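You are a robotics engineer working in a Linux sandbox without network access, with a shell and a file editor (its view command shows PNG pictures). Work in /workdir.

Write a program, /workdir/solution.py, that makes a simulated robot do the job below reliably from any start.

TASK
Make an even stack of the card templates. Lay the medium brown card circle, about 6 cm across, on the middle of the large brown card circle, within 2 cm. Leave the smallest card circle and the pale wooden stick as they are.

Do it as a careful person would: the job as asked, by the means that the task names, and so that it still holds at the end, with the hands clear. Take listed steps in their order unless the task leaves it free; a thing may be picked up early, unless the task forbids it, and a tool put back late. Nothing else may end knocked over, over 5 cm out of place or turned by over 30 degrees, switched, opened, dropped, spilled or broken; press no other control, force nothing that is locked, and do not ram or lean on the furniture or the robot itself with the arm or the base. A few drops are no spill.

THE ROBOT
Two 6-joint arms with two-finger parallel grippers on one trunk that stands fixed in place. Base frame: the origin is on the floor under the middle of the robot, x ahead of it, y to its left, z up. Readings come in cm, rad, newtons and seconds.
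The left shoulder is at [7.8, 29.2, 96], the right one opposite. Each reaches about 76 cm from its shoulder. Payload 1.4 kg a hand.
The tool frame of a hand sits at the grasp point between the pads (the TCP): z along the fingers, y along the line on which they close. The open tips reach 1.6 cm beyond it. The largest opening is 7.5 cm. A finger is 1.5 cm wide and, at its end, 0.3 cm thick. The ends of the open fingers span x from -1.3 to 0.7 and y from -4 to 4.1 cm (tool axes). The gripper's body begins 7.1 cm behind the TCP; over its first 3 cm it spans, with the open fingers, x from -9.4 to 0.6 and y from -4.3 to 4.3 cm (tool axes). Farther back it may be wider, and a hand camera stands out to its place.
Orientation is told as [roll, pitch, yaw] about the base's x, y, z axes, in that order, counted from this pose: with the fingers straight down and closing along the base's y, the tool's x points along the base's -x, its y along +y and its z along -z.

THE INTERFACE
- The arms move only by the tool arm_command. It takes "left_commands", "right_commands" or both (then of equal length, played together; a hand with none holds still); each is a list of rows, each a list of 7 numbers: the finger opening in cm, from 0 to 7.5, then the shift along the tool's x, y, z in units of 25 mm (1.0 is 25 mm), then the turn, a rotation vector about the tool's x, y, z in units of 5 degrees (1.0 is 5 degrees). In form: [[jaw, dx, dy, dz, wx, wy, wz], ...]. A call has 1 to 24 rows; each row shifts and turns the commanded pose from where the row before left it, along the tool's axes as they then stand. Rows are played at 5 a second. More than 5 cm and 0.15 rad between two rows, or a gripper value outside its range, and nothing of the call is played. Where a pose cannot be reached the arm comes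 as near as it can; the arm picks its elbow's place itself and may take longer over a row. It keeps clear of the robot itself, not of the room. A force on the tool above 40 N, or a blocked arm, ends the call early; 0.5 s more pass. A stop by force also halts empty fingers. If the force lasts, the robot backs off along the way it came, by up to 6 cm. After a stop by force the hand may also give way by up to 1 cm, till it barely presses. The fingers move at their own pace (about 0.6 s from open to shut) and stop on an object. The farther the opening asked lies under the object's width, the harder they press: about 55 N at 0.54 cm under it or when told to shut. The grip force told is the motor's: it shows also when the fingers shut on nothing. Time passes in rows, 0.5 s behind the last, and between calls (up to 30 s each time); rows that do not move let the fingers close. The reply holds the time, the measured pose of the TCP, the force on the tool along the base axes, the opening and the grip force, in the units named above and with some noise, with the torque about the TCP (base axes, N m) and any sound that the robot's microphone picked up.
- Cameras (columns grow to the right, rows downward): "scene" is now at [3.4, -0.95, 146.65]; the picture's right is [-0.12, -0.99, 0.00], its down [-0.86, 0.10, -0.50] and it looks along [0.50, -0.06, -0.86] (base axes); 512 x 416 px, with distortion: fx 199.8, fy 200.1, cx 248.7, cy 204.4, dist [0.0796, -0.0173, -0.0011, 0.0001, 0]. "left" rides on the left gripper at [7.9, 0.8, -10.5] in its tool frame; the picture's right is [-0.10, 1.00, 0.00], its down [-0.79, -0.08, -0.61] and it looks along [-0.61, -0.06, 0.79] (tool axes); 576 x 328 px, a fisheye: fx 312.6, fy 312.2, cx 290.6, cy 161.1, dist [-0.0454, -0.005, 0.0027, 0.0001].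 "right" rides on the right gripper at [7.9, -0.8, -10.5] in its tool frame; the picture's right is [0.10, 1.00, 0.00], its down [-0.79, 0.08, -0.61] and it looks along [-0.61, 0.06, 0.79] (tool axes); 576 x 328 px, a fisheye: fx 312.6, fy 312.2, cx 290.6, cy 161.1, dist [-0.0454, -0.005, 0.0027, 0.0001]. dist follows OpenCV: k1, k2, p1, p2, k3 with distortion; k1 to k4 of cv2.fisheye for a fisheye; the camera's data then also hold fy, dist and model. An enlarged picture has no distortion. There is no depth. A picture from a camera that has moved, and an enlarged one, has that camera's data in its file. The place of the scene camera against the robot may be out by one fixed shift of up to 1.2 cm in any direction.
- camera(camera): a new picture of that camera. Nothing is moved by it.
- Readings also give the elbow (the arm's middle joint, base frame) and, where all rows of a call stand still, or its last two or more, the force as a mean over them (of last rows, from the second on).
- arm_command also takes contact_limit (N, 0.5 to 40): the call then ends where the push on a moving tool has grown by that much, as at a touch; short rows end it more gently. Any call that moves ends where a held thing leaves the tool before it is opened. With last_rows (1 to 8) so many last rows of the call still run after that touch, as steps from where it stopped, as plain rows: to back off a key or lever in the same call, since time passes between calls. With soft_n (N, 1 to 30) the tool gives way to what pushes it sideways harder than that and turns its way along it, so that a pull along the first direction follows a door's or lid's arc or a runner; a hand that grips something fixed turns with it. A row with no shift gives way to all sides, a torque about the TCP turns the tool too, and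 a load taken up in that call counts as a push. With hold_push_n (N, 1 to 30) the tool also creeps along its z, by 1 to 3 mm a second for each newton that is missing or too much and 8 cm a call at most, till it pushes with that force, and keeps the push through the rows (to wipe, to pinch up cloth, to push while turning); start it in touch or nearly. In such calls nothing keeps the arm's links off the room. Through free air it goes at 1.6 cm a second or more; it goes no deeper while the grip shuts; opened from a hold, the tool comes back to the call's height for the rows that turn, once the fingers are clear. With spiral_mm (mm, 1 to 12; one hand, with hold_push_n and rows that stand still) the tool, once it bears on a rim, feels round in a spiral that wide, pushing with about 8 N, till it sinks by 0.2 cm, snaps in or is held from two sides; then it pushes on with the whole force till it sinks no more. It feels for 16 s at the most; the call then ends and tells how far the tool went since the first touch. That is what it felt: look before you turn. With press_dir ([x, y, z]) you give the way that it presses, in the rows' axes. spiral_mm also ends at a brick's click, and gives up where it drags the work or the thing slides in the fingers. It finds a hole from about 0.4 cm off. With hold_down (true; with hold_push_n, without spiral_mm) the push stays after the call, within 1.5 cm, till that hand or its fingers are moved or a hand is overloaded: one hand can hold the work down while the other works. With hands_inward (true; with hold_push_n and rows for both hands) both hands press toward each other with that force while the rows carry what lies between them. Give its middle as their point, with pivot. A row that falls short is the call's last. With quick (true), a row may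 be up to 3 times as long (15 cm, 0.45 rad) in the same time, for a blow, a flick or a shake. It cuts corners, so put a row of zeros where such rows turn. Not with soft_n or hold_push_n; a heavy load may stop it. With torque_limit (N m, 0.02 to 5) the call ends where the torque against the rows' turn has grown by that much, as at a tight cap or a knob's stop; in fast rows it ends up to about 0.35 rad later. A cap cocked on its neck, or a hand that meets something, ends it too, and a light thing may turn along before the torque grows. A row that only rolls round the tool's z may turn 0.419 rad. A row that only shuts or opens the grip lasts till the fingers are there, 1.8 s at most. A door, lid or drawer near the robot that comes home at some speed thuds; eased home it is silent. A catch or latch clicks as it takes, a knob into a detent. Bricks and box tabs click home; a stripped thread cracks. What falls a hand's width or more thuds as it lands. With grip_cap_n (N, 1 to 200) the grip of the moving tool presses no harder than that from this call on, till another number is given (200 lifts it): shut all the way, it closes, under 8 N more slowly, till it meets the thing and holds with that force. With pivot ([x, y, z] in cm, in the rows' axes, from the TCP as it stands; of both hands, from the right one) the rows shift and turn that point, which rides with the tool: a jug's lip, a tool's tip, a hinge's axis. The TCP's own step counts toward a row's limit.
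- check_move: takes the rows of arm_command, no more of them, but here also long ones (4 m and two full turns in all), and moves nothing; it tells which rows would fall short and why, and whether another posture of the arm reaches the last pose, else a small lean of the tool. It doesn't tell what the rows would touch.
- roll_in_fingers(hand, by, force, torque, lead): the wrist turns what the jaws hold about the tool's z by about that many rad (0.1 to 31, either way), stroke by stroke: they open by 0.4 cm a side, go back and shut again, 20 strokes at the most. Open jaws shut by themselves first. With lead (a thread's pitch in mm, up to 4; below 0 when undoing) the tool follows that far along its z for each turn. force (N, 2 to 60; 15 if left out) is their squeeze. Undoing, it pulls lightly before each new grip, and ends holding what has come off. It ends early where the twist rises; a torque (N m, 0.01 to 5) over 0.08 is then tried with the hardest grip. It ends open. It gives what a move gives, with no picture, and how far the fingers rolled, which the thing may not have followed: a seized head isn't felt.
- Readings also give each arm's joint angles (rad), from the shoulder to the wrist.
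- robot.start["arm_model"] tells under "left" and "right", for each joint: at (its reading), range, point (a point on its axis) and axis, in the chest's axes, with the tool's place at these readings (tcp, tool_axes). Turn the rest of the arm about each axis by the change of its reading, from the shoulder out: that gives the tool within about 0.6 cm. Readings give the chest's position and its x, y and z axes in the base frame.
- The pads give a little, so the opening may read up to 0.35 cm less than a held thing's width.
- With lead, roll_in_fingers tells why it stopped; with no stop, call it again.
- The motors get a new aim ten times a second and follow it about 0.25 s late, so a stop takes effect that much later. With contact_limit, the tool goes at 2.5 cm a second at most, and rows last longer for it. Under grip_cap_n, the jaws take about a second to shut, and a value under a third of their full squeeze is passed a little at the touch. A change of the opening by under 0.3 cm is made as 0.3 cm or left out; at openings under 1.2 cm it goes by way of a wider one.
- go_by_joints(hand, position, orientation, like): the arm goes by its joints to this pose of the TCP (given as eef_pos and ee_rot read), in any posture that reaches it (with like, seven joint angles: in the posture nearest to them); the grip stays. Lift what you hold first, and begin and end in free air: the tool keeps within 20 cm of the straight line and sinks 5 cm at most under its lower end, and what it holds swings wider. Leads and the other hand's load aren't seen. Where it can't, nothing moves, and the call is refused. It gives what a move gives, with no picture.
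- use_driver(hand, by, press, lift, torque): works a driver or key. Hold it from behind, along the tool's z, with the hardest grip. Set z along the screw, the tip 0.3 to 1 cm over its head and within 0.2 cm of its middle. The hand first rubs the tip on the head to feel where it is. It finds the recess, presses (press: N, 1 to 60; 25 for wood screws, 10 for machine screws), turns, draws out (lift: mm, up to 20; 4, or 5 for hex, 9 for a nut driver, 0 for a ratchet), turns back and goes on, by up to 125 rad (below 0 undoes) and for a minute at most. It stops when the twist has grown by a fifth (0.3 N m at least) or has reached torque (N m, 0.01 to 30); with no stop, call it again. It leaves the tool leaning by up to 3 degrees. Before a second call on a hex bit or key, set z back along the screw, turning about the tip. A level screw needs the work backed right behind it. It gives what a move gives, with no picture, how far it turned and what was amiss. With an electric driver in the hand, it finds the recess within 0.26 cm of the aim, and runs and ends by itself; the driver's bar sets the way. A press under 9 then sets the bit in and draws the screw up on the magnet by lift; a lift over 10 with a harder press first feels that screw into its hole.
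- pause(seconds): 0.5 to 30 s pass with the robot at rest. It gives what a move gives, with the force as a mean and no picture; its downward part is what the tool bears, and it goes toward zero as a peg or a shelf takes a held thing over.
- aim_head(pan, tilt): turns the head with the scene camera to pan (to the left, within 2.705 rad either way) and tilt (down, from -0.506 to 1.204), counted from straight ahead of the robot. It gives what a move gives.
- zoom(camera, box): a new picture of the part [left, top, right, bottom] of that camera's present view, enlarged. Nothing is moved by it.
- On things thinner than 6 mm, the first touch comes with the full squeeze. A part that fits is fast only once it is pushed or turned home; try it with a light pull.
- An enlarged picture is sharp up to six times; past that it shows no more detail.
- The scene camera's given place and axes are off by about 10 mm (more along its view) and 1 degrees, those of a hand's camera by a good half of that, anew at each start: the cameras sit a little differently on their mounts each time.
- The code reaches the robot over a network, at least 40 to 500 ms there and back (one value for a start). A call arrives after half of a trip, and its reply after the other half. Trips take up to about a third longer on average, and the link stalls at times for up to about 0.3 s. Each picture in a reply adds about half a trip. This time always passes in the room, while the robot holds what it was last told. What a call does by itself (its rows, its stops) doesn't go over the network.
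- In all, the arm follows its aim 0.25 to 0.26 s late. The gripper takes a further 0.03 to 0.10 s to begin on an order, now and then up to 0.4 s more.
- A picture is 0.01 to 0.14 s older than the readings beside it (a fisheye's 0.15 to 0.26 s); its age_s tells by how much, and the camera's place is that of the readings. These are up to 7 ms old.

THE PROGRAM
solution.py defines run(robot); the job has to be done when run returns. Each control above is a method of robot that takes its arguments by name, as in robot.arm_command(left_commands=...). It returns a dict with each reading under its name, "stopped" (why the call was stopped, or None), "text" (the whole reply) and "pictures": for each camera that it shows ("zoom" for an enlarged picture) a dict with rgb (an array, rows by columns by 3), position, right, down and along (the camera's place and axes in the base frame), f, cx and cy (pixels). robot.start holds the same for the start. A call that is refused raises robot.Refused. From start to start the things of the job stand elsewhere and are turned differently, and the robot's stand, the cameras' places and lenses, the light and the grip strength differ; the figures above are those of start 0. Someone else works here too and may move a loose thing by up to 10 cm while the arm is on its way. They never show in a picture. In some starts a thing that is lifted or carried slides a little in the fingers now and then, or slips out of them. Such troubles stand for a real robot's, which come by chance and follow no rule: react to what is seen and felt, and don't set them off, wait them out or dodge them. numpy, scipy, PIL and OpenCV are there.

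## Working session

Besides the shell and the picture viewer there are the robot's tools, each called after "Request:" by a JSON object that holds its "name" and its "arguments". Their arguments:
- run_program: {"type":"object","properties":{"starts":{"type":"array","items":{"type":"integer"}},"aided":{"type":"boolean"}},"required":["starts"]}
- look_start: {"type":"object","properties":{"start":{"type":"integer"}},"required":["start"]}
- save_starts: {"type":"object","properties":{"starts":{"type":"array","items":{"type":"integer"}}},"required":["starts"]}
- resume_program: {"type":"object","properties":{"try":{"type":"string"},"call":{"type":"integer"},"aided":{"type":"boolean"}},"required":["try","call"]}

Start 0 reads:
clock: 0.0
left_eef_pos: [36.85, 13.79, 91.68]
left_ee_rot: [-0.011, 0.0, -0.004]
left_ft_force: [0.2, -0.4, -0.3]
left_torque: [-0.02, -0.02, 0.01]
left_grip_width: 7.5
left_grasp_force: 0.2
left_joint angles: [0.428, 0.463, 0.0, 1.504, 1.169, 1.562, 0.424]
left_elbow: [18.5, 24.31, 119.6]
right_eef_pos: [26.05, -7.88, 99.45]
right_ee_rot: [0.01, 0.0, -0.002]
right_ft_force: [-0.5, 0.0, 0.0]
right_torque: [0.01, 0.0, 0.03]
right_grip_width: 7.5
right_grasp_force: 0.1
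right_joint angles: [0.731, 0.216, 0.0, 1.527, 1.391, 1.564, 0.733]
right_elbow: [11.7, -24.91, 121.8]
chest position: [0.0, 0.02, 96.0]
chest axes: [[1.0, -0.0002, 0.0], [0.0002, 1.0, 0.0], [0.0, 0.0, 1.0]]
head pan, tilt: [-0.119, 1.044]
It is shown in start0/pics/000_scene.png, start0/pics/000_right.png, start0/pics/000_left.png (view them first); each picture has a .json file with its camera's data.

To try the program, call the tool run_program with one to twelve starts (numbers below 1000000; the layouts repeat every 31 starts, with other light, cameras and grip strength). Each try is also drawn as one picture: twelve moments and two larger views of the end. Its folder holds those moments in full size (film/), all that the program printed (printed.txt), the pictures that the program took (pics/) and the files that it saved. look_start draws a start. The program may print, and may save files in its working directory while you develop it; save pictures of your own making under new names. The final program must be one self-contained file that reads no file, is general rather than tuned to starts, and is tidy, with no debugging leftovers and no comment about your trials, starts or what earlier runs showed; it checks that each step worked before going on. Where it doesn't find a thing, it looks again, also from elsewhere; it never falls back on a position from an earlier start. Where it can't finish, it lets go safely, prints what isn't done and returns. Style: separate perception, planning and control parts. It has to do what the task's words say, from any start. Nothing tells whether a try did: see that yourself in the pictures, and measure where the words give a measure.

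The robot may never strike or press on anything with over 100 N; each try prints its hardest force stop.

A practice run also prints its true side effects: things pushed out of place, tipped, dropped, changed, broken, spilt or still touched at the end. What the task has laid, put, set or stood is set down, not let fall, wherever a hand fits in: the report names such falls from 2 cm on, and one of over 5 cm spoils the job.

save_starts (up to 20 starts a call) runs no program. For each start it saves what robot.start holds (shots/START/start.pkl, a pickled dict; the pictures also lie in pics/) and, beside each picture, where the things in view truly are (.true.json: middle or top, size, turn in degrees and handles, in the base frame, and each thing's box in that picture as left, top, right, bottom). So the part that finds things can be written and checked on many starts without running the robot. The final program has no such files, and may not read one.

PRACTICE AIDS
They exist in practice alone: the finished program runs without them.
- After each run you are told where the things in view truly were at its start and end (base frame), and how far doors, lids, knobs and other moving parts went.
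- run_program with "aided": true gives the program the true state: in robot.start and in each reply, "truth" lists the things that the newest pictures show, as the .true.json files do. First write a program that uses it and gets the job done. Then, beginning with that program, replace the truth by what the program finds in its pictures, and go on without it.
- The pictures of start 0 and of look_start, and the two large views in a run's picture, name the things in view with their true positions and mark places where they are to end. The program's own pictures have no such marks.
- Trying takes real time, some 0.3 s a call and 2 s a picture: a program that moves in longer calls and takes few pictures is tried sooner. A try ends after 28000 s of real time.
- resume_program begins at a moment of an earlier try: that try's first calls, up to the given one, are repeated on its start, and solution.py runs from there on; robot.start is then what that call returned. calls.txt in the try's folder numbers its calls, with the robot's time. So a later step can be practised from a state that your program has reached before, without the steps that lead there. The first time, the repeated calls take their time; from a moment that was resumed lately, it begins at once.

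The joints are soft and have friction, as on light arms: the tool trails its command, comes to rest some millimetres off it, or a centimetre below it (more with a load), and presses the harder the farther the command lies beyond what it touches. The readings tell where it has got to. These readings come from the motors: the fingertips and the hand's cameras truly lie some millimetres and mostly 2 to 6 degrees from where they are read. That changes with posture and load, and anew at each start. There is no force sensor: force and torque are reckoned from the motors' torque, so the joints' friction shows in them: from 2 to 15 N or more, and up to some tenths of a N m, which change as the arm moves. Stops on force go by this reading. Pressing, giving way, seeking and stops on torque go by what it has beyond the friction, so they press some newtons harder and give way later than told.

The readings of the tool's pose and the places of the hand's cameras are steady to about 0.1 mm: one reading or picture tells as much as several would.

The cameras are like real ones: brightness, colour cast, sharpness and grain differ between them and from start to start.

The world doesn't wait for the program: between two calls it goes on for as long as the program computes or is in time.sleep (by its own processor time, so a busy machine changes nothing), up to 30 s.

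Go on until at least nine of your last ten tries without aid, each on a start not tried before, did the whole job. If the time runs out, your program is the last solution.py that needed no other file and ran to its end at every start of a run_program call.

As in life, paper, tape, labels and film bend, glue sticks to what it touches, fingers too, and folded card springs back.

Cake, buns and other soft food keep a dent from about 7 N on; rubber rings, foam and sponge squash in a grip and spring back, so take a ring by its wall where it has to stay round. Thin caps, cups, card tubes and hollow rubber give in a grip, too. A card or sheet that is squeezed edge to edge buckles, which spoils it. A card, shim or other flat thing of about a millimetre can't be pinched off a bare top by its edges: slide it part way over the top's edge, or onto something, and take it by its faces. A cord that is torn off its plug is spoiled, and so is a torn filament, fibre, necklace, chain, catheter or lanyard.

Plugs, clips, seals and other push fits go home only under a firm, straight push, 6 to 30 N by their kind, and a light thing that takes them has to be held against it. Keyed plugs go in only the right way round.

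```bash
cd /workdir; ls -la . start0 start0/pics; cat start0/pics/*.json
```

```text
.:
total 16
drwxr-xr-x  4 agent agent 4096 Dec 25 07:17 .
drwxr-xr-x 22 root  root  4096 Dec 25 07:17 ..
drwxr-xr-x  2 agent agent 4096 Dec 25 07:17 pics
drwxr-xr-x  3 agent agent 4096 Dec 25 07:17 start0

start0:
total 12
drwxr-xr-x 3 agent agent 4096 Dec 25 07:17 .
drwxr-xr-x 4 agent agent 4096 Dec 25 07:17 ..
drwxr-xr-x 2 agent agent 4096 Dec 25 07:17 pics

start0/pics:
total 880
drwxr-xr-x 2 agent agent   4096 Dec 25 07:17 .
drwxr-xr-x 3 agent agent   4096 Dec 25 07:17 ..
-rw-r--r-- 1 agent agent    272 Jan  1  1970 000_left.json
-rw-r--r-- 1 agent agent 273807 Jan  1  1970 000_left.png
-rw-r--r-- 1 agent agent    271 Jan  1  1970 000_right.json
-rw-r--r-- 1 agent agent 303773 Jan  1  1970 000_right.png
-rw-r--r-- 1 agent agent    273 Jan  1  1970 000_scene.json
-rw-r--r-- 1 agent agent 295507 Jan  1  1970 000_scene.png
{"position": [29.0, 14.76, 102.16], "right": [0.0988, 0.995, -0.0114], "down": [0.7861, -0.0709, 0.6139], "along": [0.6102, -0.0695, -0.7893], "f": 312.6, "cx": 290.6, "cy": 161.1, "fy": 312.2, "dist": [-0.0454, -0.005, 0.0027, 0.0001], "model": "fisheye", "age_s": 0.236}{"position": [18.13, -8.7, 109.92], "right": [-0.0976, 0.9952, 0.0079], "down": [0.7865, 0.0723, 0.6133], "along": [0.6098, 0.0661, -0.7898], "f": 312.6, "cx": 290.6, "cy": 161.1, "fy": 312.2, "dist": [-0.0454, -0.005, 0.0027, 0.0001], "model": "fisheye", "age_s": 0.254}{"position": [3.4, -0.95, 146.65], "right": [-0.1185, -0.993, 0.0], "down": [-0.8578, 0.1023, -0.5037], "along": [0.5002, -0.0597, -0.8639], "f": 199.8, "cx": 248.7, "cy": 204.4, "fy": 200.1, "dist": [0.0796, -0.0173, -0.0011, 0.0001, 0], "model": "radial", "age_s": 0.023}
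```

View /workdir/start0/pics/000_scene.png

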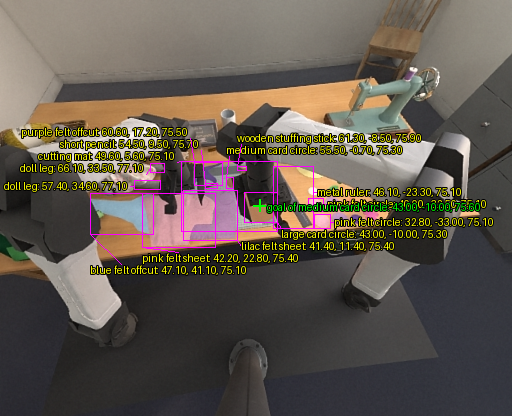

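View /workdir/start0/pics/000_left.png

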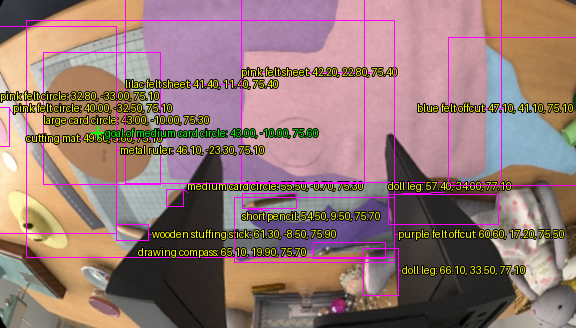

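View /workdir/start0/pics/000_right.png

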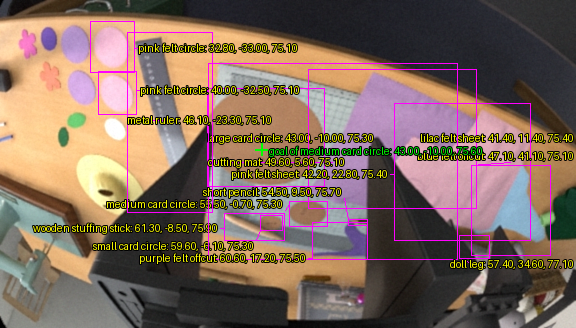

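Request:
{"name": "save_starts", "arguments": {"starts": [0,1,2,3,4,5,6,7,8,9,10,11,12,13,14,15]}}

```text
shots/0: start.pkl, pics/000_scene.true.json, pics/000_right.true.json, pics/000_left.true.json
shots/1: start.pkl, pics/000_scene.true.json, pics/000_right.true.json, pics/000_left.true.json
shots/2: start.pkl, pics/000_scene.true.json, pics/000_right.true.json, pics/000_left.true.json
shots/3: start.pkl, pics/000_scene.true.json, pics/000_right.true.json, pics/000_left.true.json
shots/4: start.pkl, pics/000_scene.true.json, pics/000_right.true.json, pics/000_left.true.json
shots/5: start.pkl, pics/000_scene.true.json, pics/000_right.true.json, pics/000_left.true.json
shots/6: start.pkl, pics/000_scene.true.json, pics/000_right.true.json, pics/000_left.true.json
shots/7: start.pkl, pics/000_scene.true.json, pics/000_right.true.json, pics/000_left.true.json
shots/8: start.pkl, pics/000_scene.true.json, pics/000_right.true.json, pics/000_left.true.json
shots/9: start.pkl, pics/000_scene.true.json, pics/000_right.true.json, pics/000_left.true.json
shots/10: start.pkl, pics/000_scene.true.json, pics/000_right.true.json, pics/000_left.true.json
shots/11: start.pkl, pics/000_scene.true.json, pics/000_right.true.json, pics/000_left.true.json
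shots/12: start.pkl, pics/000_scene.true.json, pics/000_right.true.json, pics/000_left.true.json
shots/13: start.pkl, pics/000_scene.true.json, pics/000_right.true.json, pics/000_left.true.json
shots/14: start.pkl, pics/000_scene.true.json, pics/000_right.true.json, pics/000_left.true.json
shots/15: start.pkl, pics/000_scene.true.json, pics/000_right.true.json, pics/000_left.true.json
```

```bash
cd /workdir; ls -R shots/0; cat shots/0/pics/000_right.true.json; python3 -c "
import pickle
d=pickle.load(open('shots/0/start.pkl','rb'))
for k,v in d.items():
    if k=='pictures':
        for c,p in v.items(): print(c,{a:(b.shape if hasattr(b,'shape') else b) for a,b in p.items()})
    else: print(k,':',v)
"; nproc; python3 --version; pip list 2>/dev/null
```

```text
shots/0:
pics
start.pkl

shots/0/pics:
000_left.json
000_left.png
000_left.true.json
000_right.json
000_right.png
000_right.true.json
000_scene.json
000_scene.png
000_scene.true.json
{"time_s": 0.0, "things": [{"name": "medium card circle", "centre": [55.5, -0.7, 75.3], "corners": [[57.7, -2.8, 75.3], [57.7, 1.5, 75.3], [53.3, 1.5, 75.3], [53.3, -2.8, 75.3]], "top_z": 75.3, "own_corners": [[53.3, 1.5, 75.3], [53.3, -2.8, 75.3], [57.7, -2.8, 75.3], [57.7, 1.5, 75.3]], "lies_open": 1.0, "box": [289, 201, 327, 226]}, {"name": "large card circle", "centre": [43.0, -10.0, 75.3], "corners": [[49.1, -4.6, 75.3], [37.6, -4.0, 75.3], [36.9, -15.4, 75.3], [48.4, -16.1, 75.3]], "top_z": 75.3, "own_corners": [[37.3, -4.3, 75.3], [37.3, -15.7, 75.3], [48.7, -15.7, 75.3], [48.7, -4.3, 75.3]], "lies_open": 1.0, "box": [207, 88, 324, 186]}, {"name": "wooden stuffing stick", "centre": [61.3, -8.5, 75.9], "size": [11.9, 1.5, 1.2], "yaw": 71.0, "tilt": 0, "foot_top_z": [75.2, 76.5], "box": [224, 213, 284, 240]}, {"name": "small card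 circle", "centre": [59.6, -6.1, 75.3], "corners": [[60.9, -7.5, 75.3], [60.9, -4.7, 75.3], [58.2, -4.7, 75.3], [58.2, -7.5, 75.3]], "top_z": 75.3, "own_corners": [[58.2, -4.7, 75.3], [58.2, -7.5, 75.3], [60.9, -7.5, 75.3], [60.9, -4.7, 75.3]], "lies_open": 1.0, "box": [260, 215, 282, 230]}, {"name": "lilac felt sheet", "centre": [41.4, 11.4, 75.4], "corners": [[49.8, 24.8, 75.4], [31.8, 22.4, 75.3], [29.7, 0.8, 75.1], [50.6, -1.7, 75.4]], "top_z": 75.6, "own_corners": [[31.8, 22.4, 75.3], [29.7, 0.8, 75.1], [50.6, -1.7, 75.4], [49.8, 24.8, 75.4]], "lies_open": 1.0, "box": [308, 69, 476, 208]}, {"name": "pink felt sheet", "centre": [42.2, 22.8, 75.4], "corners": [[52.0, 37.1, 75.2], [30.7, 31.0, 75.1], [36.6, 9.4, 75.5], [47.2, 8.6, 75.5]], "top_z": 75.8, "own_corners": [[30.7, 31.0, 75.1], [29.6, 17.8, 75.1], [49.0, 10.4, 75.5], [52.0, 37.1, 75.2]], "lies_open": 1.0, "box": [394, 103, 530, 240]}, {"name": "cutting mat", "centre": [49.6, 5.6, 75.1], "size": [45.9, 33.4, 0.3], "yaw": -90.0, "tilt": 0, "foot_top_z": [75.0, 75.3], "box": [208, 63, 457, 259]}, {"name": "short pencil", "centre": [54.5, 9.5, 75.7], "size": [6.6, 0.9, 0.7], "yaw": -78.0, "tilt": 0, "foot_top_z": [75.3, 76.0], "box": [348, 219, 367, 225]}, {"name": "purple felt offcut", "centre": [60.6, 17.2, 75.5], "corners": [[67.5, 3.7, 75.4], [60.2, 30.2, 75.3], [57.3, 27.8, 75.4], [55.4, 7.1, 75.4]], "top_z": 75.9, "own_corners": [[57.3, 27.8, 75.4], [55.4, 7.1, 75.4], [67.5, 3.7, 75.4], [60.2, 30.2, 75.3]], "lies_open": 1.0, "box": [312, 222, 367, 259]}, {"name": "drawing compass", "centre": [65.1, 19.9, 75.7], "size": [10.5, 2.5, 0.9], "yaw": -90.0, "tilt": 1, "foot_top_z": [75.1, 76.2]}, {"name": "doll leg", "centre": [57.4, 34.6, 77.1], "moves": "turns", "axis": [0.97, -0.26, 0.0], "pivot": [60.9, 47.1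, 76.7], "now": -0.0, "shut_open": [-12.0, 85.0], "box": [459, 235, 489, 258]}, {"name": "blue felt offcut", "centre": [47.1, 41.1, 75.1], "corners": [[54.7, 59.1, 75.1], [52.9, 60.9, 75.1], [35.5, 31.8, 75.1], [50.6, 30.3, 75.1]], "top_z": 75.4, "own_corners": [[37.7, 36.6, 75.1], [35.5, 31.8, 75.1], [53.6, 33.7, 75.1], [54.7, 59.1, 75.1]], "lies_open": 1.0, "box": [471, 165, 550, 255]}, {"name": "metal ruler", "centre": [46.1, -23.3, 75.1], "size": [31.0, 4.0, 0.2], "yaw": 14.0, "tilt": 0, "foot_top_z": [75.0, 75.2], "box": [127, 32, 212, 212]}, {"name": "pink felt circle", "centre": [32.8, -33.0, 75.1], "corners": [[35.2, -31.2, 75.1], [31.0, -30.6, 75.1], [30.4, -34.8, 75.1], [34.6, -35.4, 75.1]], "top_z": 75.1, "own_corners": [[30.7, -30.9, 75.1], [30.7, -35.1, 75.1], [34.9, -35.1, 75.1], [34.9, -30.9, 75.1]], "lies_open": 1.0, "box": [90, 21, 134, 72]}, {"name": "pink felt circle", "centre": [40.0, -32.5, 75.1], "corners": [[42.4, -34.3, 75.1], [41.8, -30.1, 75.1], [37.6, -30.7, 75.1], [38.2, -34.9, 75.1]], "top_z": 75.1, "own_corners": [[37.9, -30.4, 75.1], [37.9, -34.6, 75.1], [42.1, -34.6, 75.1], [42.1, -30.4, 75.1]], "lies_open": 1.0, "box": [98, 71, 136, 114]}, {"name": "doll leg", "centre": [66.1, 33.5, 77.1], "moves": "turns", "axis": [1.0, 0.08, 0.0], "pivot": [64.8, 46.9, 76.7], "now": -0.1, "shut_open": [-12.0, 85.0]}]}stopped : None
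text : clock: 0.0
left_eef_pos: [36.85, 13.79, 91.68]
left_ee_rot: [-0.011, 0.0, -0.004]
left_ft_force: [0.2, -0.4, -0.3]
left_torque: [-0.02, -0.02, 0.01]
left_grip_width: 7.5
left_grasp_force: 0.2
left_joint angles: [0.428, 0.463, 0.0, 1.504, 1.169, 1.562, 0.424]
left_elbow: [18.5, 24.31, 119.6]
right_eef_pos: [26.05, -7.88, 99.45]
right_ee_rot: [0.01, 0.0, -0.002]
right_ft_force: [-0.5, 0.0, 0.0]
right_torque: [0.01, 0.0, 0.03]
right_grip_width: 7.5
right_grasp_force: 0.1
right_joint angles: [0.731, 0.216, 0.0, 1.527, 1.391, 1.564, 0.733]
right_elbow: [11.7, -24.91, 121.8]
chest position: [0.0, 0.02, 96.0]
chest axes: [[1.0, -0.0002, 0.0], [0.0002, 1.0, 0.0], [0.0, 0.0, 1.0]]
head pan, tilt: [-0.119, 1.044]
clock : 0.0
left_eef_pos : [36.85, 13.79, 91.68]
left_ee_rot : [-0.011, 0.0, -0.004]
left_ft_force : [0.2, -0.4, -0.3]
left_torque : [-0.02, -0.02, 0.01]
left_grip_width : 7.5
left_grasp_force : 0.2
left_joint angles : [0.428, 0.463, 0.0, 1.504, 1.169, 1.562, 0.424]
left_elbow : [18.5, 24.31, 119.6]
right_eef_pos : [26.05, -7.88, 99.45]
right_ee_rot : [0.01, 0.0, -0.002]
right_ft_force : [-0.5, 0.0, 0.0]
right_torque : [0.01, 0.0, 0.03]
right_grip_width : 7.5
right_grasp_force : 0.1
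right_joint angles : [0.731, 0.216, 0.0, 1.527, 1.391, 1.564, 0.733]
right_elbow : [11.7, -24.91, 121.8]
chest position : [0.0, 0.02, 96.0]
chest axes : [[1.0, -0.0002, 0.0], [0.0002, 1.0, 0.0], [0.0, 0.0, 1.0]]
head pan, tilt : [-0.119, 1.044]
scene {'position': (3,), 'right': (3,), 'down': (3,), 'along': (3,), 'f': 199.8, 'cx': 248.7, 'cy': 204.4, 'fy': 200.1, 'dist': (5,), 'model': 'radial', 'age_s': 0.023, 'rgb': (416, 512, 3)}
right {'position': (3,), 'right': (3,), 'down': (3,), 'along': (3,), 'f': 312.6, 'cx': 290.6, 'cy': 161.1, 'fy': 312.2, 'dist': (4,), 'model': 'fisheye', 'age_s': 0.254, 'rgb': (328, 576, 3)}
left {'position': (3,), 'right': (3,), 'down': (3,), 'along': (3,), 'f': 312.6, 'cx': 290.6, 'cy': 161.1, 'fy': 312.2, 'dist': (4,), 'model': 'fisheye', 'age_s': 0.236, 'rgb': (328, 576, 3)}
arm_model : {'left': {'at': [0.42726, 0.46269, 0.0, 1.50395, 1.17024, 1.56207, 0.42446], 'range': [[-2.58309, 3.01942], [-1.53589, 2.05949], [0.0, 0.0], [0.03491, 3.05433], [-1.53589, 1.53589], [0.03491, 3.10669], [-2.05949, 2.05949]], 'point': [[6.0, 30.0, -4.09], [7.82, 29.17, 0.0], [7.82, 29.17, 0.0], [18.54, 24.29, 23.62], [41.22, 13.96, 19.71], [44.85, 12.31, 12.33], [41.26, 13.91, 8.78]], 'axis': [[0.0, 0.0, -1.0], [0.4143, 0.9101, 0.0], [0.0, 0.0, 0.0], [0.4143, 0.9101, 0.0], [0.4143, 0.9101, 0.0], [0.9101, -0.4143, 0.0048], [-0.0007, 0.01, 1.0]], 'slides': [False, False, False, False, False, False, False], 'tcp': [36.87, 13.79, -4.32], 'tool_axes': [[-1.0, 0.0027, -0.0008], [0.0027, 0.9999, -0.01], [0.0007, -0.01, -1.0]]}, 'right': {'at': [0.73217, 0.2159, 0.0, 1.52769, 1.3912, 1.56382, 0.73321], 'range': [[-2.58309, 3.01942], [-1.53589, 2.05949], [0.0, 0.0], [0.03491, 3.05433], [-1.53589, 1.53589], [0.03491, 3.10669], [-2.05949, 2.05949]], 'point': [[6.0, -30.0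, -4.09], [7.49, -28.66, 0.0], [7.49, -28.66, 0.0], [11.69, -24.88, 25.79], [30.41, -8.06, 27.48], [33.39, -5.38, 20.11], [30.45, -7.99, 16.55]], 'axis': [[0.0, 0.0, 1.0], [-0.6685, 0.7437, 0.0], [0.0, 0.0, 0.0], [-0.6685, 0.7437, 0.0], [-0.6685, 0.7437, 0.0], [-0.7437, -0.6685, -0.0067], [0.0003, 0.0097, -1.0]], 'slides': [False, False, False, False, False, False, False], 'tcp': [26.05, -7.86, 3.45], 'tool_axes': [[-1.0, 0.0009, -0.0003], [0.0009, 1.0, 0.0097], [0.0003, 0.0097, -1.0]]}}
2
Python 3.13.15
```

```bash
cd /workdir; python3 -c "
import json,glob
for s in range(16):
    th={}
    for c in ['scene','left','right']:
        for t in json.load(open(f'shots/{s}/pics/000_{c}.true.json'))['things']:
            th[t['name']]=t
    print(s,[ (n,t['centre'],t.get('size'),t.get('yaw'), round(((t['own_corners'][0][0]-t['own_corners'][2][0])**2+(t['own_corners'][0][1]-t['own_corners'][2][1])**2)**.5,1) if 'own_corners' in t else '') for n,t in th.items() if 'card' in n or 'stick' in n or 'mat' in n])
"
python3 -c "
from PIL import Image
import numpy as np
ims=[Image.open(f'shots/{s}/pics/000_{c}.png').resize((1152,656),Image.LANCZOS) for s,c in [(0,'right'),(0,'left')]]
o=Image.new('RGB',(1152,1312))
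for i,m in enumerate(ims): o.paste(m,(0,656*i))
o.save('v0.png')
Image.open('shots/0/pics/000_scene.png').resize((1536,1248),Image.LANCZOS).save('v1.png')
"
```

```text
0 [('medium card circle', [55.5, -0.7, 75.3], None, None, 6.2), ('large card circle', [43.0, -10.0, 75.3], None, None, 16.1), ('wooden stuffing stick', [61.3, -8.5, 75.9], [11.9, 1.5, 1.2], 71.0, ''), ('small card circle', [59.6, -6.1, 75.3], None, None, 3.9), ('cutting mat', [49.6, 5.6, 75.1], [45.9, 33.4, 0.3], -90.0, '')]
1 [('medium card circle', [45.5, -5.7, 75.3], None, None, 6.1), ('large card circle', [33.0, -15.0, 75.3], None, None, 16.1), ('wooden stuffing stick', [54.2, -9.8, 75.9], [11.9, 1.5, 1.2], 89.0, ''), ('small card circle', [49.6, -11.1, 75.3], None, None, 3.9), ('cutting mat', [39.6, 0.6, 75.1], [45.9, 33.4, 0.3], -90.0, '')]
2 [('medium card circle', [50.5, 9.3, 75.3], None, None, 6.2), ('large card circle', [38.0, 0.0, 75.3], None, None, 16.1), ('wooden stuffing stick', [48.2, -0.7, 75.9], [11.9, 1.5, 1.2], -97.0, ''), ('small card circle', [54.6, 3.9, 75.3], None, None, 3.9), ('cutting mat', [44.6, 15.6, 75.1], [45.9, 33.4, 0.3], -90.0, '')]
3 [('medium card circle', [45.5, 4.3, 75.3], None, None, 6.2), ('large card circle', [33.0, -5.0, 75.3], None, None, 16.1), ('wooden stuffing stick', [52.1, -6.2, 75.9], [11.9, 1.5, 1.2], 3.0, ''), ('small card circle', [49.6, -1.1, 75.3], None, None, 3.9), ('cutting mat', [39.6, 10.6, 75.1], [45.9, 33.4, 0.3], -90.0, '')]
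4 [('medium card circle', [45.5, -5.7, 75.3], None, None, 6.1), ('large card circle', [33.0, -15.0, 75.3], None, None, 16.1), ('wooden stuffing stick', [50.8, -18.8, 75.9], [11.9, 1.5, 1.2], 6.0, ''), ('small card circle', [49.6, -11.1, 75.3], None, None, 3.9), ('cutting mat', [39.6, 0.6, 75.1], [45.9, 33.4, 0.3], -90.0, '')]
5 [('medium card circle', [45.5, -0.7, 75.3], None, None, 6.2), ('large card circle', [33.0, -10.0, 75.3], None, None, 16.1), ('wooden stuffing stick', [50.2, -12.8, 75.9], [11.9, 1.5, 1.2], 165.0, ''), ('small card circle', [49.6, -6.1, 75.3], None, None, 3.9), ('cutting mat', [39.6, 5.6, 75.1], [45.9, 33.4, 0.3], -90.0, '')]
6 [('medium card circle', [55.5, 4.3, 75.3], None, None, 6.2), ('large card circle', [43.0, -5.0, 75.3], None, None, 16.1), ('wooden stuffing stick', [57.5, -6.8, 75.9], [11.9, 1.5, 1.2], 37.0, ''), ('small card circle', [59.6, -1.1, 75.3], None, None, 3.9), ('cutting mat', [49.6, 10.6, 75.1], [45.9, 33.4, 0.3], -90.0, '')]
7 [('medium card circle', [45.5, -5.7, 75.3], None, None, 6.1), ('large card circle', [33.0, -15.0, 75.3], None, None, 16.1), ('wooden stuffing stick', [48.0, -13.8, 75.9], [11.9, 1.5, 1.2], -163.0, ''), ('small card circle', [49.6, -11.1, 75.3], None, None, 3.9), ('cutting mat', [39.6, 0.6, 75.1], [45.9, 33.4, 0.3], -90.0, '')]
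8 [('medium card circle', [50.5, 9.3, 75.3], None, None, 6.2), ('large card circle', [38.0, 0.0, 75.3], None, None, 16.1), ('wooden stuffing stick', [54.0, 1.3, 75.9], [11.9, 1.5, 1.2], -136.0, ''), ('small card circle', [54.6, 3.9, 75.3], None, None, 3.9), ('cutting mat', [44.6, 15.6, 75.1], [45.9, 33.4, 0.3], -90.0, '')]
9 [('medium card circle', [50.5, 4.3, 75.3], None, None, 6.2), ('large card circle', [38.0, -5.0, 75.3], None, None, 16.1), ('wooden stuffing stick', [53.2, -9.1, 75.9], [11.9, 1.5, 1.2], 168.0, ''), ('small card circle', [54.6, -1.1, 75.3], None, None, 3.9), ('cutting mat', [44.6, 10.6, 75.1], [45.9, 33.4, 0.3], -90.0, '')]
10 [('medium card circle', [50.5, 4.3, 75.3], None, None, 6.2), ('large card circle', [38.0, -5.0, 75.3], None, None, 16.1), ('wooden stuffing stick', [55.1, -3.5, 75.9], [11.9, 1.5, 1.2], 42.0, ''), ('small card circle', [54.6, -1.1, 75.3], None, None, 3.9), ('cutting mat', [44.6, 10.6, 75.1], [45.9, 33.4, 0.3], -90.0, '')]
11 [('medium card circle', [50.5, 4.3, 75.3], None, None, 6.2), ('large card circle', [38.0, -5.0, 75.3], None, None, 16.1), ('wooden stuffing stick', [51.5, -7.0, 75.9], [11.9, 1.5, 1.2], -131.0, ''), ('small card circle', [54.6, -1.1, 75.3], None, None, 3.9), ('cutting mat', [44.6, 10.6, 75.1], [45.9, 33.4, 0.3], -90.0, '')]
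12 [('medium card circle', [45.5, 9.3, 75.3], None, None, 6.2), ('large card circle', [33.0, 0.0, 75.3], None, None, 16.1), ('wooden stuffing stick', [47.5, -3.5, 75.9], [11.9, 1.5, 1.2], 14.0, ''), ('small card circle', [49.6, 3.9, 75.3], None, None, 3.9), ('cutting mat', [39.6, 15.6, 75.1], [45.9, 33.4, 0.3], -90.0, '')]
13 [('medium card circle', [45.5, 4.3, 75.3], None, None, 6.2), ('large card circle', [33.0, -5.0, 75.3], None, None, 16.1), ('wooden stuffing stick', [54.0, -7.9, 75.9], [11.9, 1.5, 1.2], 95.0, ''), ('small card circle', [49.6, -1.1, 75.3], None, None, 3.9), ('cutting mat', [39.6, 10.6, 75.1], [45.9, 33.4, 0.3], -90.0, '')]
14 [('medium card circle', [45.5, -0.7, 75.3], None, None, 6.2), ('large card circle', [33.0, -10.0, 75.3], None, None, 16.1), ('wooden stuffing stick', [48.0, -14.5, 75.9], [11.9, 1.5, 1.2], -13.0, ''), ('small card circle', [49.6, -6.1, 75.3], None, None, 3.9), ('cutting mat', [39.6, 5.6, 75.1], [45.9, 33.4, 0.3], -90.0, '')]
15 [('medium card circle', [45.5, -0.7, 75.3], None, None, 6.2), ('large card circle', [33.0, -10.0, 75.3], None, None, 16.1), ('wooden stuffing stick', [49.4, -15.0, 75.9], [11.9, 1.5, 1.2], 1.0, ''), ('small card circle', [49.6, -6.1, 75.3], None, None, 3.9), ('cutting mat', [39.6, 5.6, 75.1], [45.9, 33.4, 0.3], -90.0, '')]
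```

View /workdir/v0.png

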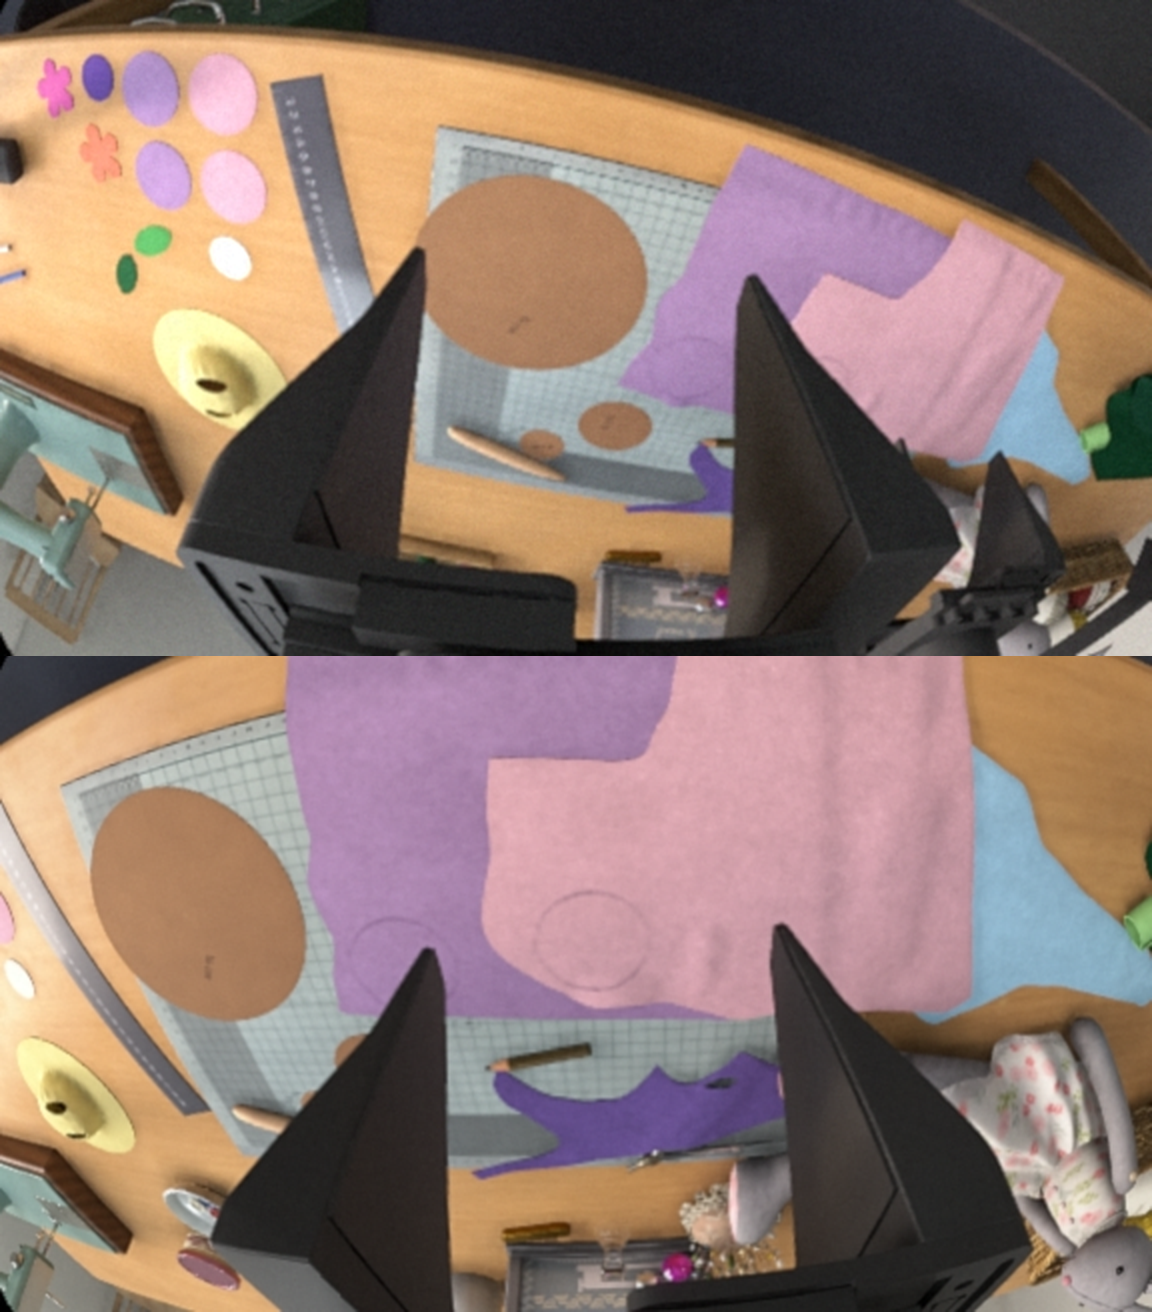

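View /workdir/v1.png

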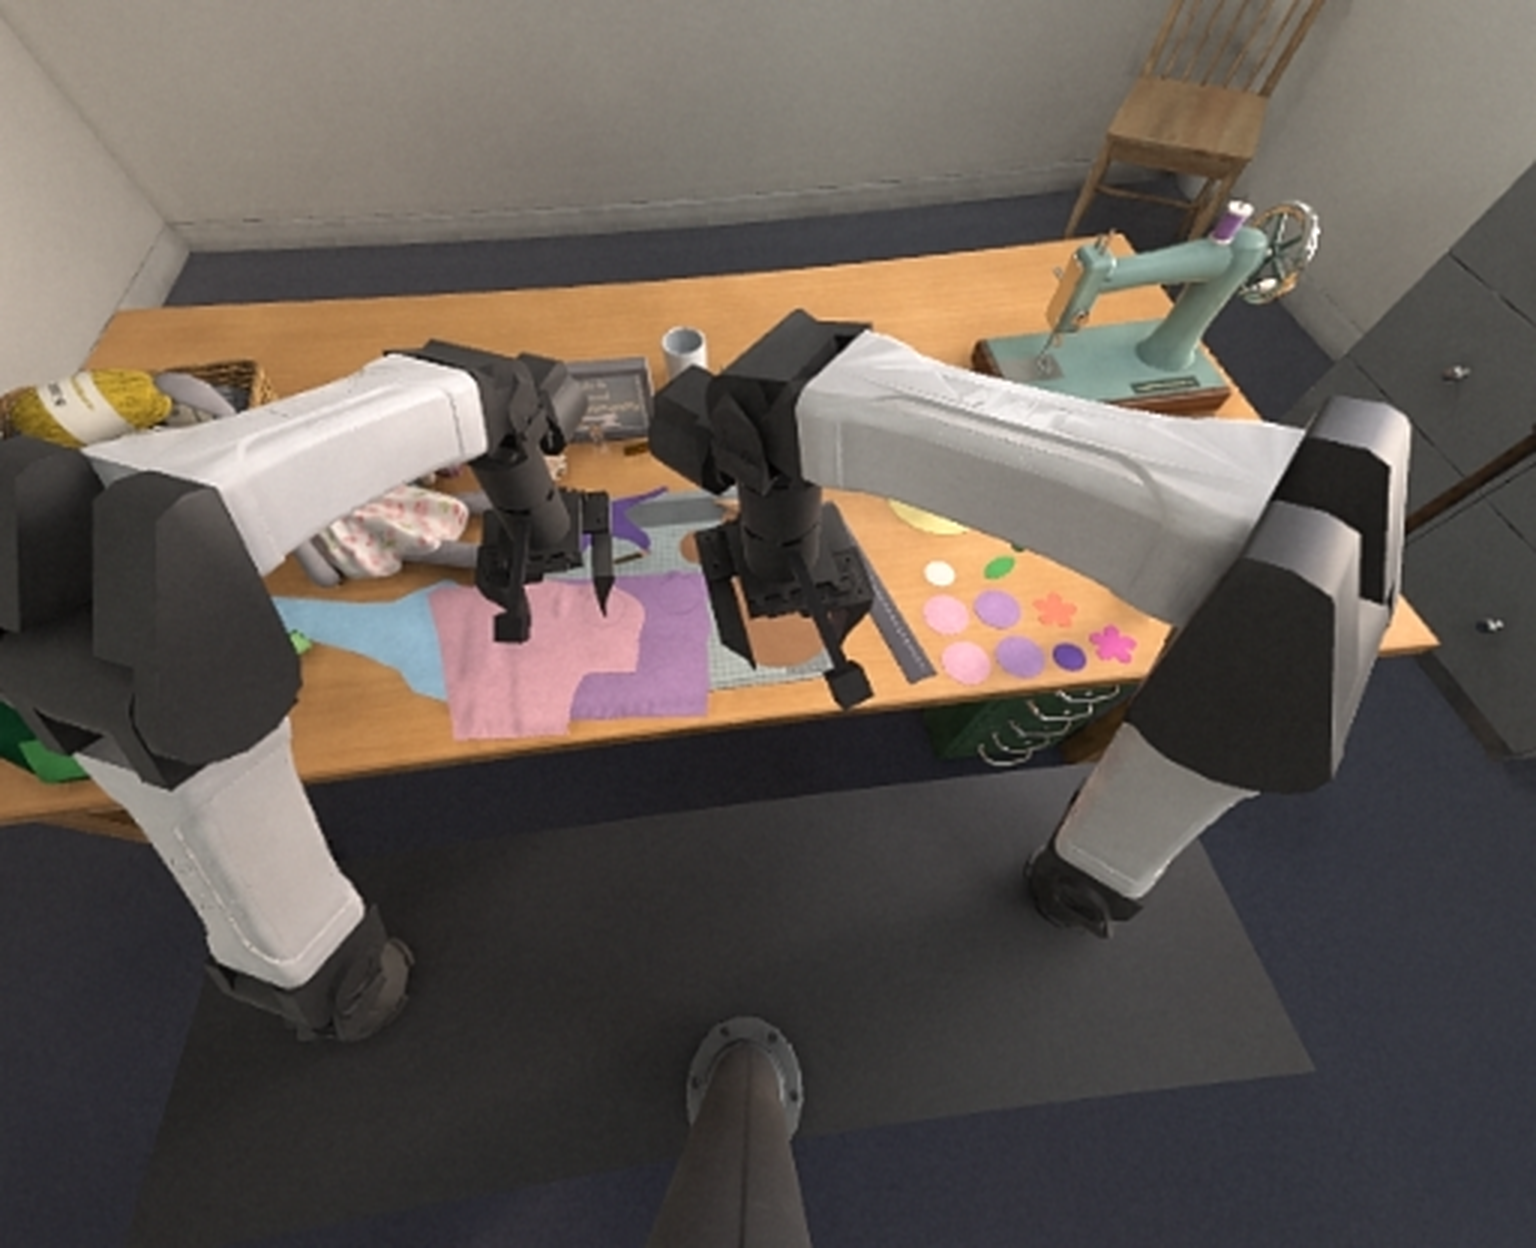

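```bash
cd /workdir; python3 -c "
from PIL import Image
o=Image.new('RGB',(576*3,328*4))
for i,s in enumerate(range(1,13)):
    o.paste(Image.open(f'shots/{s}/pics/000_right.png'),(576*(i%3),328*(i//3)))
o.save('v0.png')
import pickle
for s in range(16):
    d=pickle.load(open(f'shots/{s}/start.pkl','rb'))
    print(s,d['left_eef_pos'],d['left_ee_rot'],d['right_eef_pos'],d['right_ee_rot'],d['chest position'],d['head pan, tilt'], d['pictures']['right']['f'],d['pictures']['right']['rgb'].shape,d['pictures']['scene']['f'])
"
```

```text
0 [36.85, 13.79, 91.68] [-0.011, 0.0, -0.004] [26.05, -7.88, 99.45] [0.01, 0.0, -0.002] [0.0, 0.02, 96.0] [-0.119, 1.044] 312.6 (328, 576, 3) 199.8
1 [31.19, 11.47, 93.91] [0.012, 0.007, -0.006] [36.75, -14.4, 91.6] [0.009, -0.003, 0.002] [0.0, 0.0, 95.99] [-0.003, 0.953] 312.6 (328, 576, 3) 187.8
2 [28.89, 16.64, 98.15] [-0.009, 0.0, 0.0] [26.62, -6.26, 99.68] [-0.002, -0.005, 0.002] [0.01, 0.01, 96.01] [0.4, 1.108] 312.6 (328, 576, 3) 253.3
3 [38.83, 21.7, 91.56] [-0.009, -0.002, 0.0] [32.19, -8.49, 91.62] [0.007, 0.0, 0.004] [0.0, -0.0, 96.0] [0.141, 0.955] 312.6 (328, 576, 3) 240.7
4 [31.2, 11.93, 97.1] [0.004, -0.005, -0.005] [30.44, -13.78, 97.88] [0.01, -0.004, -0.002] [0.0, 0.0, 95.99] [-0.279, 1.089] 312.6 (328, 576, 3) 200.0
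5 [29.86, 15.19, 100.71] [0.005, -0.007, 0.0] [35.49, -17.39, 91.6] [0.007, -0.003, -0.001] [-0.0, -0.01, 95.99] [-0.267, 0.927] 312.6 (328, 576, 3) 213.8
6 [29.43, 15.63, 98.05] [0.011, 0.005, -0.004] [26.86, -5.68, 99.55] [0.005, -0.014, 0.0] [-0.02, -0.0, 96.0] [-0.03, 0.888] 312.6 (328, 576, 3) 225.8
7 [26.21, 6.67, 100.16] [0.004, 0.014, -0.005] [30.09, -14.3, 98.08] [0.003, 0.002, 0.0] [0.01, -0.01, 95.99] [-0.436, 1.152] 312.6 (328, 576, 3) 260.5
8 [35.31, 24.24, 94.55] [-0.007, -0.003, -0.002] [33.06, -4.85, 91.6] [0.0, -0.007, 0.003] [-0.0, -0.0, 95.99] [0.145, 0.953] 312.6 (328, 576, 3) 233.1
9 [35.13, 17.92, 95.21] [0.002, 0.004, -0.002] [26.47, -6.45, 98.14] [0.007, 0.0, 0.0] [0.01, 0.01, 96.02] [-0.236, 0.895] 312.6 (328, 576, 3) 215.4
10 [37.22, 22.3, 91.56] [0.005, -0.002, 0.002] [26.55, -7.33, 100.77] [0.01, -0.018, 0.004] [0.02, 0.01, 96.0] [-0.021, 1.07] 312.6 (328, 576, 3) 232.7
11 [35.01, 18.02, 94.8] [-0.007, 0.002, -0.002] [31.79, -9.82, 96.33] [0.007, 0.004, 0.004] [0.01, -0.01, 96.0] [0.164, 0.972] 312.6 (328, 576, 3) 194.0
12 [33.58, 20.95, 97.85] [0.009, -0.004, 0.002] [27.09, -2.9, 97.33] [-0.007, -0.003, 0.003] [-0.02, -0.0, 96.0] [0.38, 1.187] 312.6 (328, 576, 3) 199.3
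13 [29.63, 15.17, 98.83] [-0.007, 0.0, -0.004] [32.17, -8.67, 91.67] [0.011, -0.002, 0.002] [-0.03, 0.01, 95.99] [-0.068, 1.201] 312.6 (328, 576, 3) 195.9
14 [30.18, 14.37, 98.48] [0.004, -0.004, -0.003] [35.17, -17.81, 96.02] [0.005, 0.002, 0.0] [-0.0, -0.01, 96.0] [-0.284, 1.173] 312.6 (328, 576, 3) 202.0
15 [30.03, 14.83, 98.71] [0.005, -0.004, -0.002] [36.6, -14.56, 91.64] [0.011, -0.002, 0.004] [0.01, -0.01, 96.01] [-0.276, 0.99] 312.6 (328, 576, 3) 218.1
```

View /workdir/v0.png

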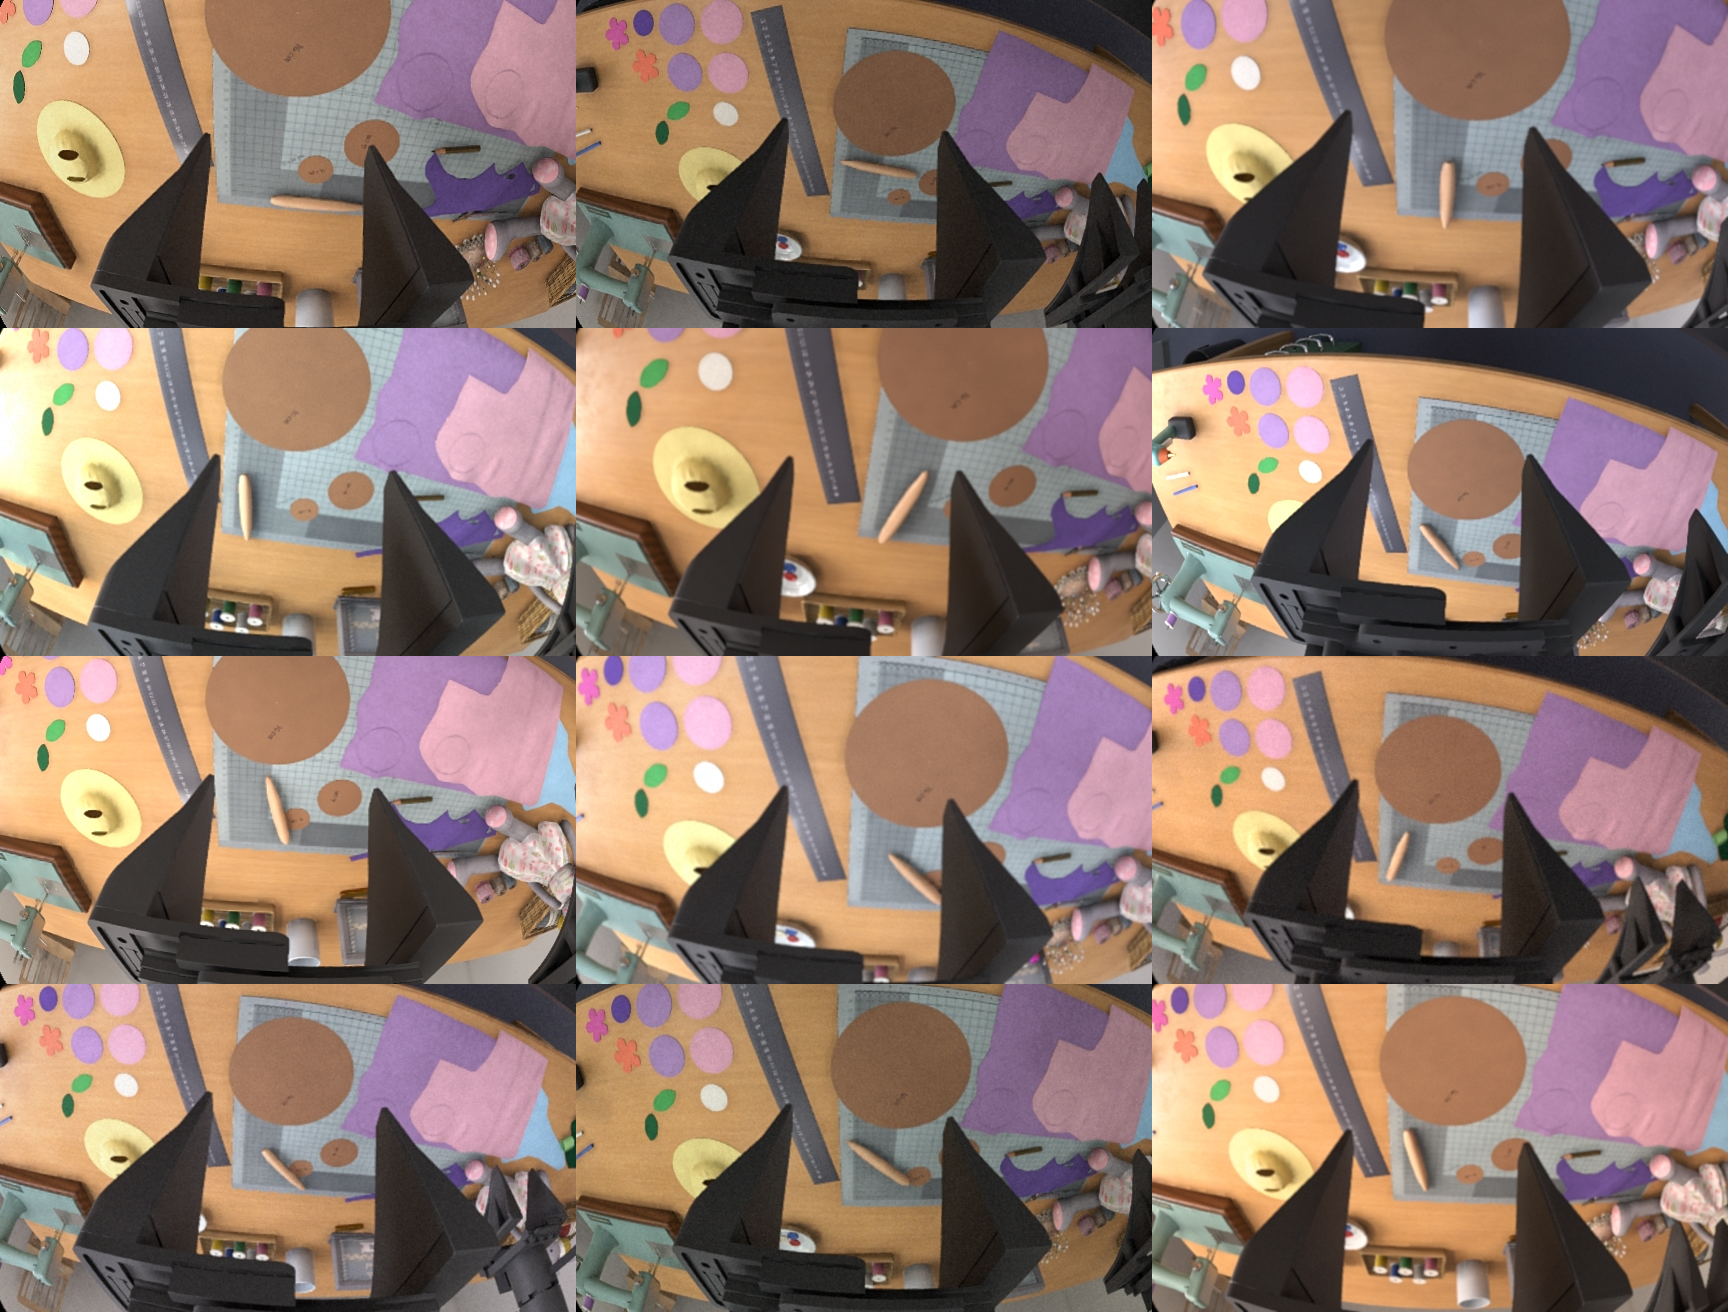

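```bash
mkdir -p /workdir/dev; cd /workdir; cat > dev/lib0.py <<'EOF'
import numpy as np, pickle, time
from scipy.spatial.transform import Rotation as Rot
np.set_printoptions(precision=2, suppress=True, linewidth=160)
R0=np.diag([-1.,1.,-1.])
def rpy2R(r): return Rot.from_euler('xyz',r).as_matrix()@R0
def R2rpy(R): return Rot.from_matrix(R@R0.T).as_euler('xyz')
class Arm:
    def __init__(s,robot,side):
        s.r=robot; s.side=side; s.last=robot.start
        s.p,s.R=s.meas(); s.jaw=robot.start[side+'_grip_width']
    def meas(s): return np.array(s.last[s.side+'_eef_pos']),rpy2R(s.last[s.side+'_ee_rot'])
    def rows(s,p,R=None,jaw=None,step=3.0,astep=0.13,n=None):
        R=s.R if R is None else R
        jaw=s.jaw if jaw is None else jaw
        p=np.array(p,float)
        rv=Rot.from_matrix(s.R.T@R).as_rotvec()
        n=n or max(1,int(np.ceil(max(np.linalg.norm(p-s.p)/step,np.linalg.norm(rv)/astep))))
        out=[]; Rc=s.R.copy()
        for i in range(n):
            d=Rc.T@(p-s.p)/n
            out.append([float(jaw),*map(float,d/2.5),*map(float,np.degrees(rv/n)/5)])
            Rc=Rc@Rot.from_rotvec(rv/n).as_matrix()
        s.p,s.R,s.jaw=p,R,jaw
        return out
    def play(s,rows,tag='',**kw):
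        for i in range(0,len(rows),24):
            s.last=s.r.arm_command(**{s.side+'_commands':rows[i:i+24]},**kw)
            s.show(tag)
            if s.last['stopped']: break
        return s.last
    def go(s,p,R=None,jaw=None,step=3.0,tag='',n=None,hold=0,**kw):
        rows=s.rows(p,R,jaw,step,n=n)
        return s.play(rows+[[s.jaw,0,0,0,0,0,0]]*hold,tag,**kw)
    def show(s,tag=''):
        l=s.last; k=s.side
        print(tag,'t',l['clock'],'cmd',s.p,'pos',l[k+'_eef_pos'],'rot',l[k+'_ee_rot'],'F',l[k+'_ft_force'],'w',l[k+'_grip_width'],'gf',l[k+'_grasp_force'],'stop',l['stopped'], list(l.get('pictures',{})))
def truth(rep,name):
    for t in rep.get('truth',[]):
        if t['name']==name: return t
def tshow(rep):
    for t in rep.get('truth',[]):
        if 'card' in t['name'] or 'stick' in t['name'] or 'lilac' in t['name']: print('   ',t['name'],t['centre'],t.get('top_z'),[c[2] for c in t.get('own_corners',[])],t.get('lies_open'))
EOF
cat > dev/e1.py <<'EOF'
def run(robot):
    print([m for m in dir(robot) if not m.startswith('_')])
    a=Arm(robot,'right')
    m=np.array(truth(robot.start,'medium card circle')['centre'])
    L=np.array(truth(robot.start,'large card circle')['centre'])
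    l=Arm(robot,'left')
    l.go([30,32,100],tag='left')
    a.go([m[0],m[1],86],R0,jaw=0,tag='above')
    print(a.last['text'])
    a.go([m[0],m[1],80],tag='above')
    r=robot.camera(camera='right'); tshow(r)
    a.go([m[0],m[1],74],step=0.4,tag='down',contact_limit=6)
    print(a.last['text'])
    a.play([[0,0,0,0,0,0,0]]*3,tag='still')
    r=robot.camera(camera='right'); tshow(r)
    d=L-m; d[2]=0
    for i in range(6):
        a.go(a.p+d/6,step=0.5,tag='slide')
        r=robot.camera(camera='right'); tshow(r)
    a.go(a.p+[0,0,10],tag='up')
    r=robot.camera(camera='right'); tshow(r)
EOF
cat dev/lib0.py dev/e1.py > solution.py
```

```text
(no output)
```

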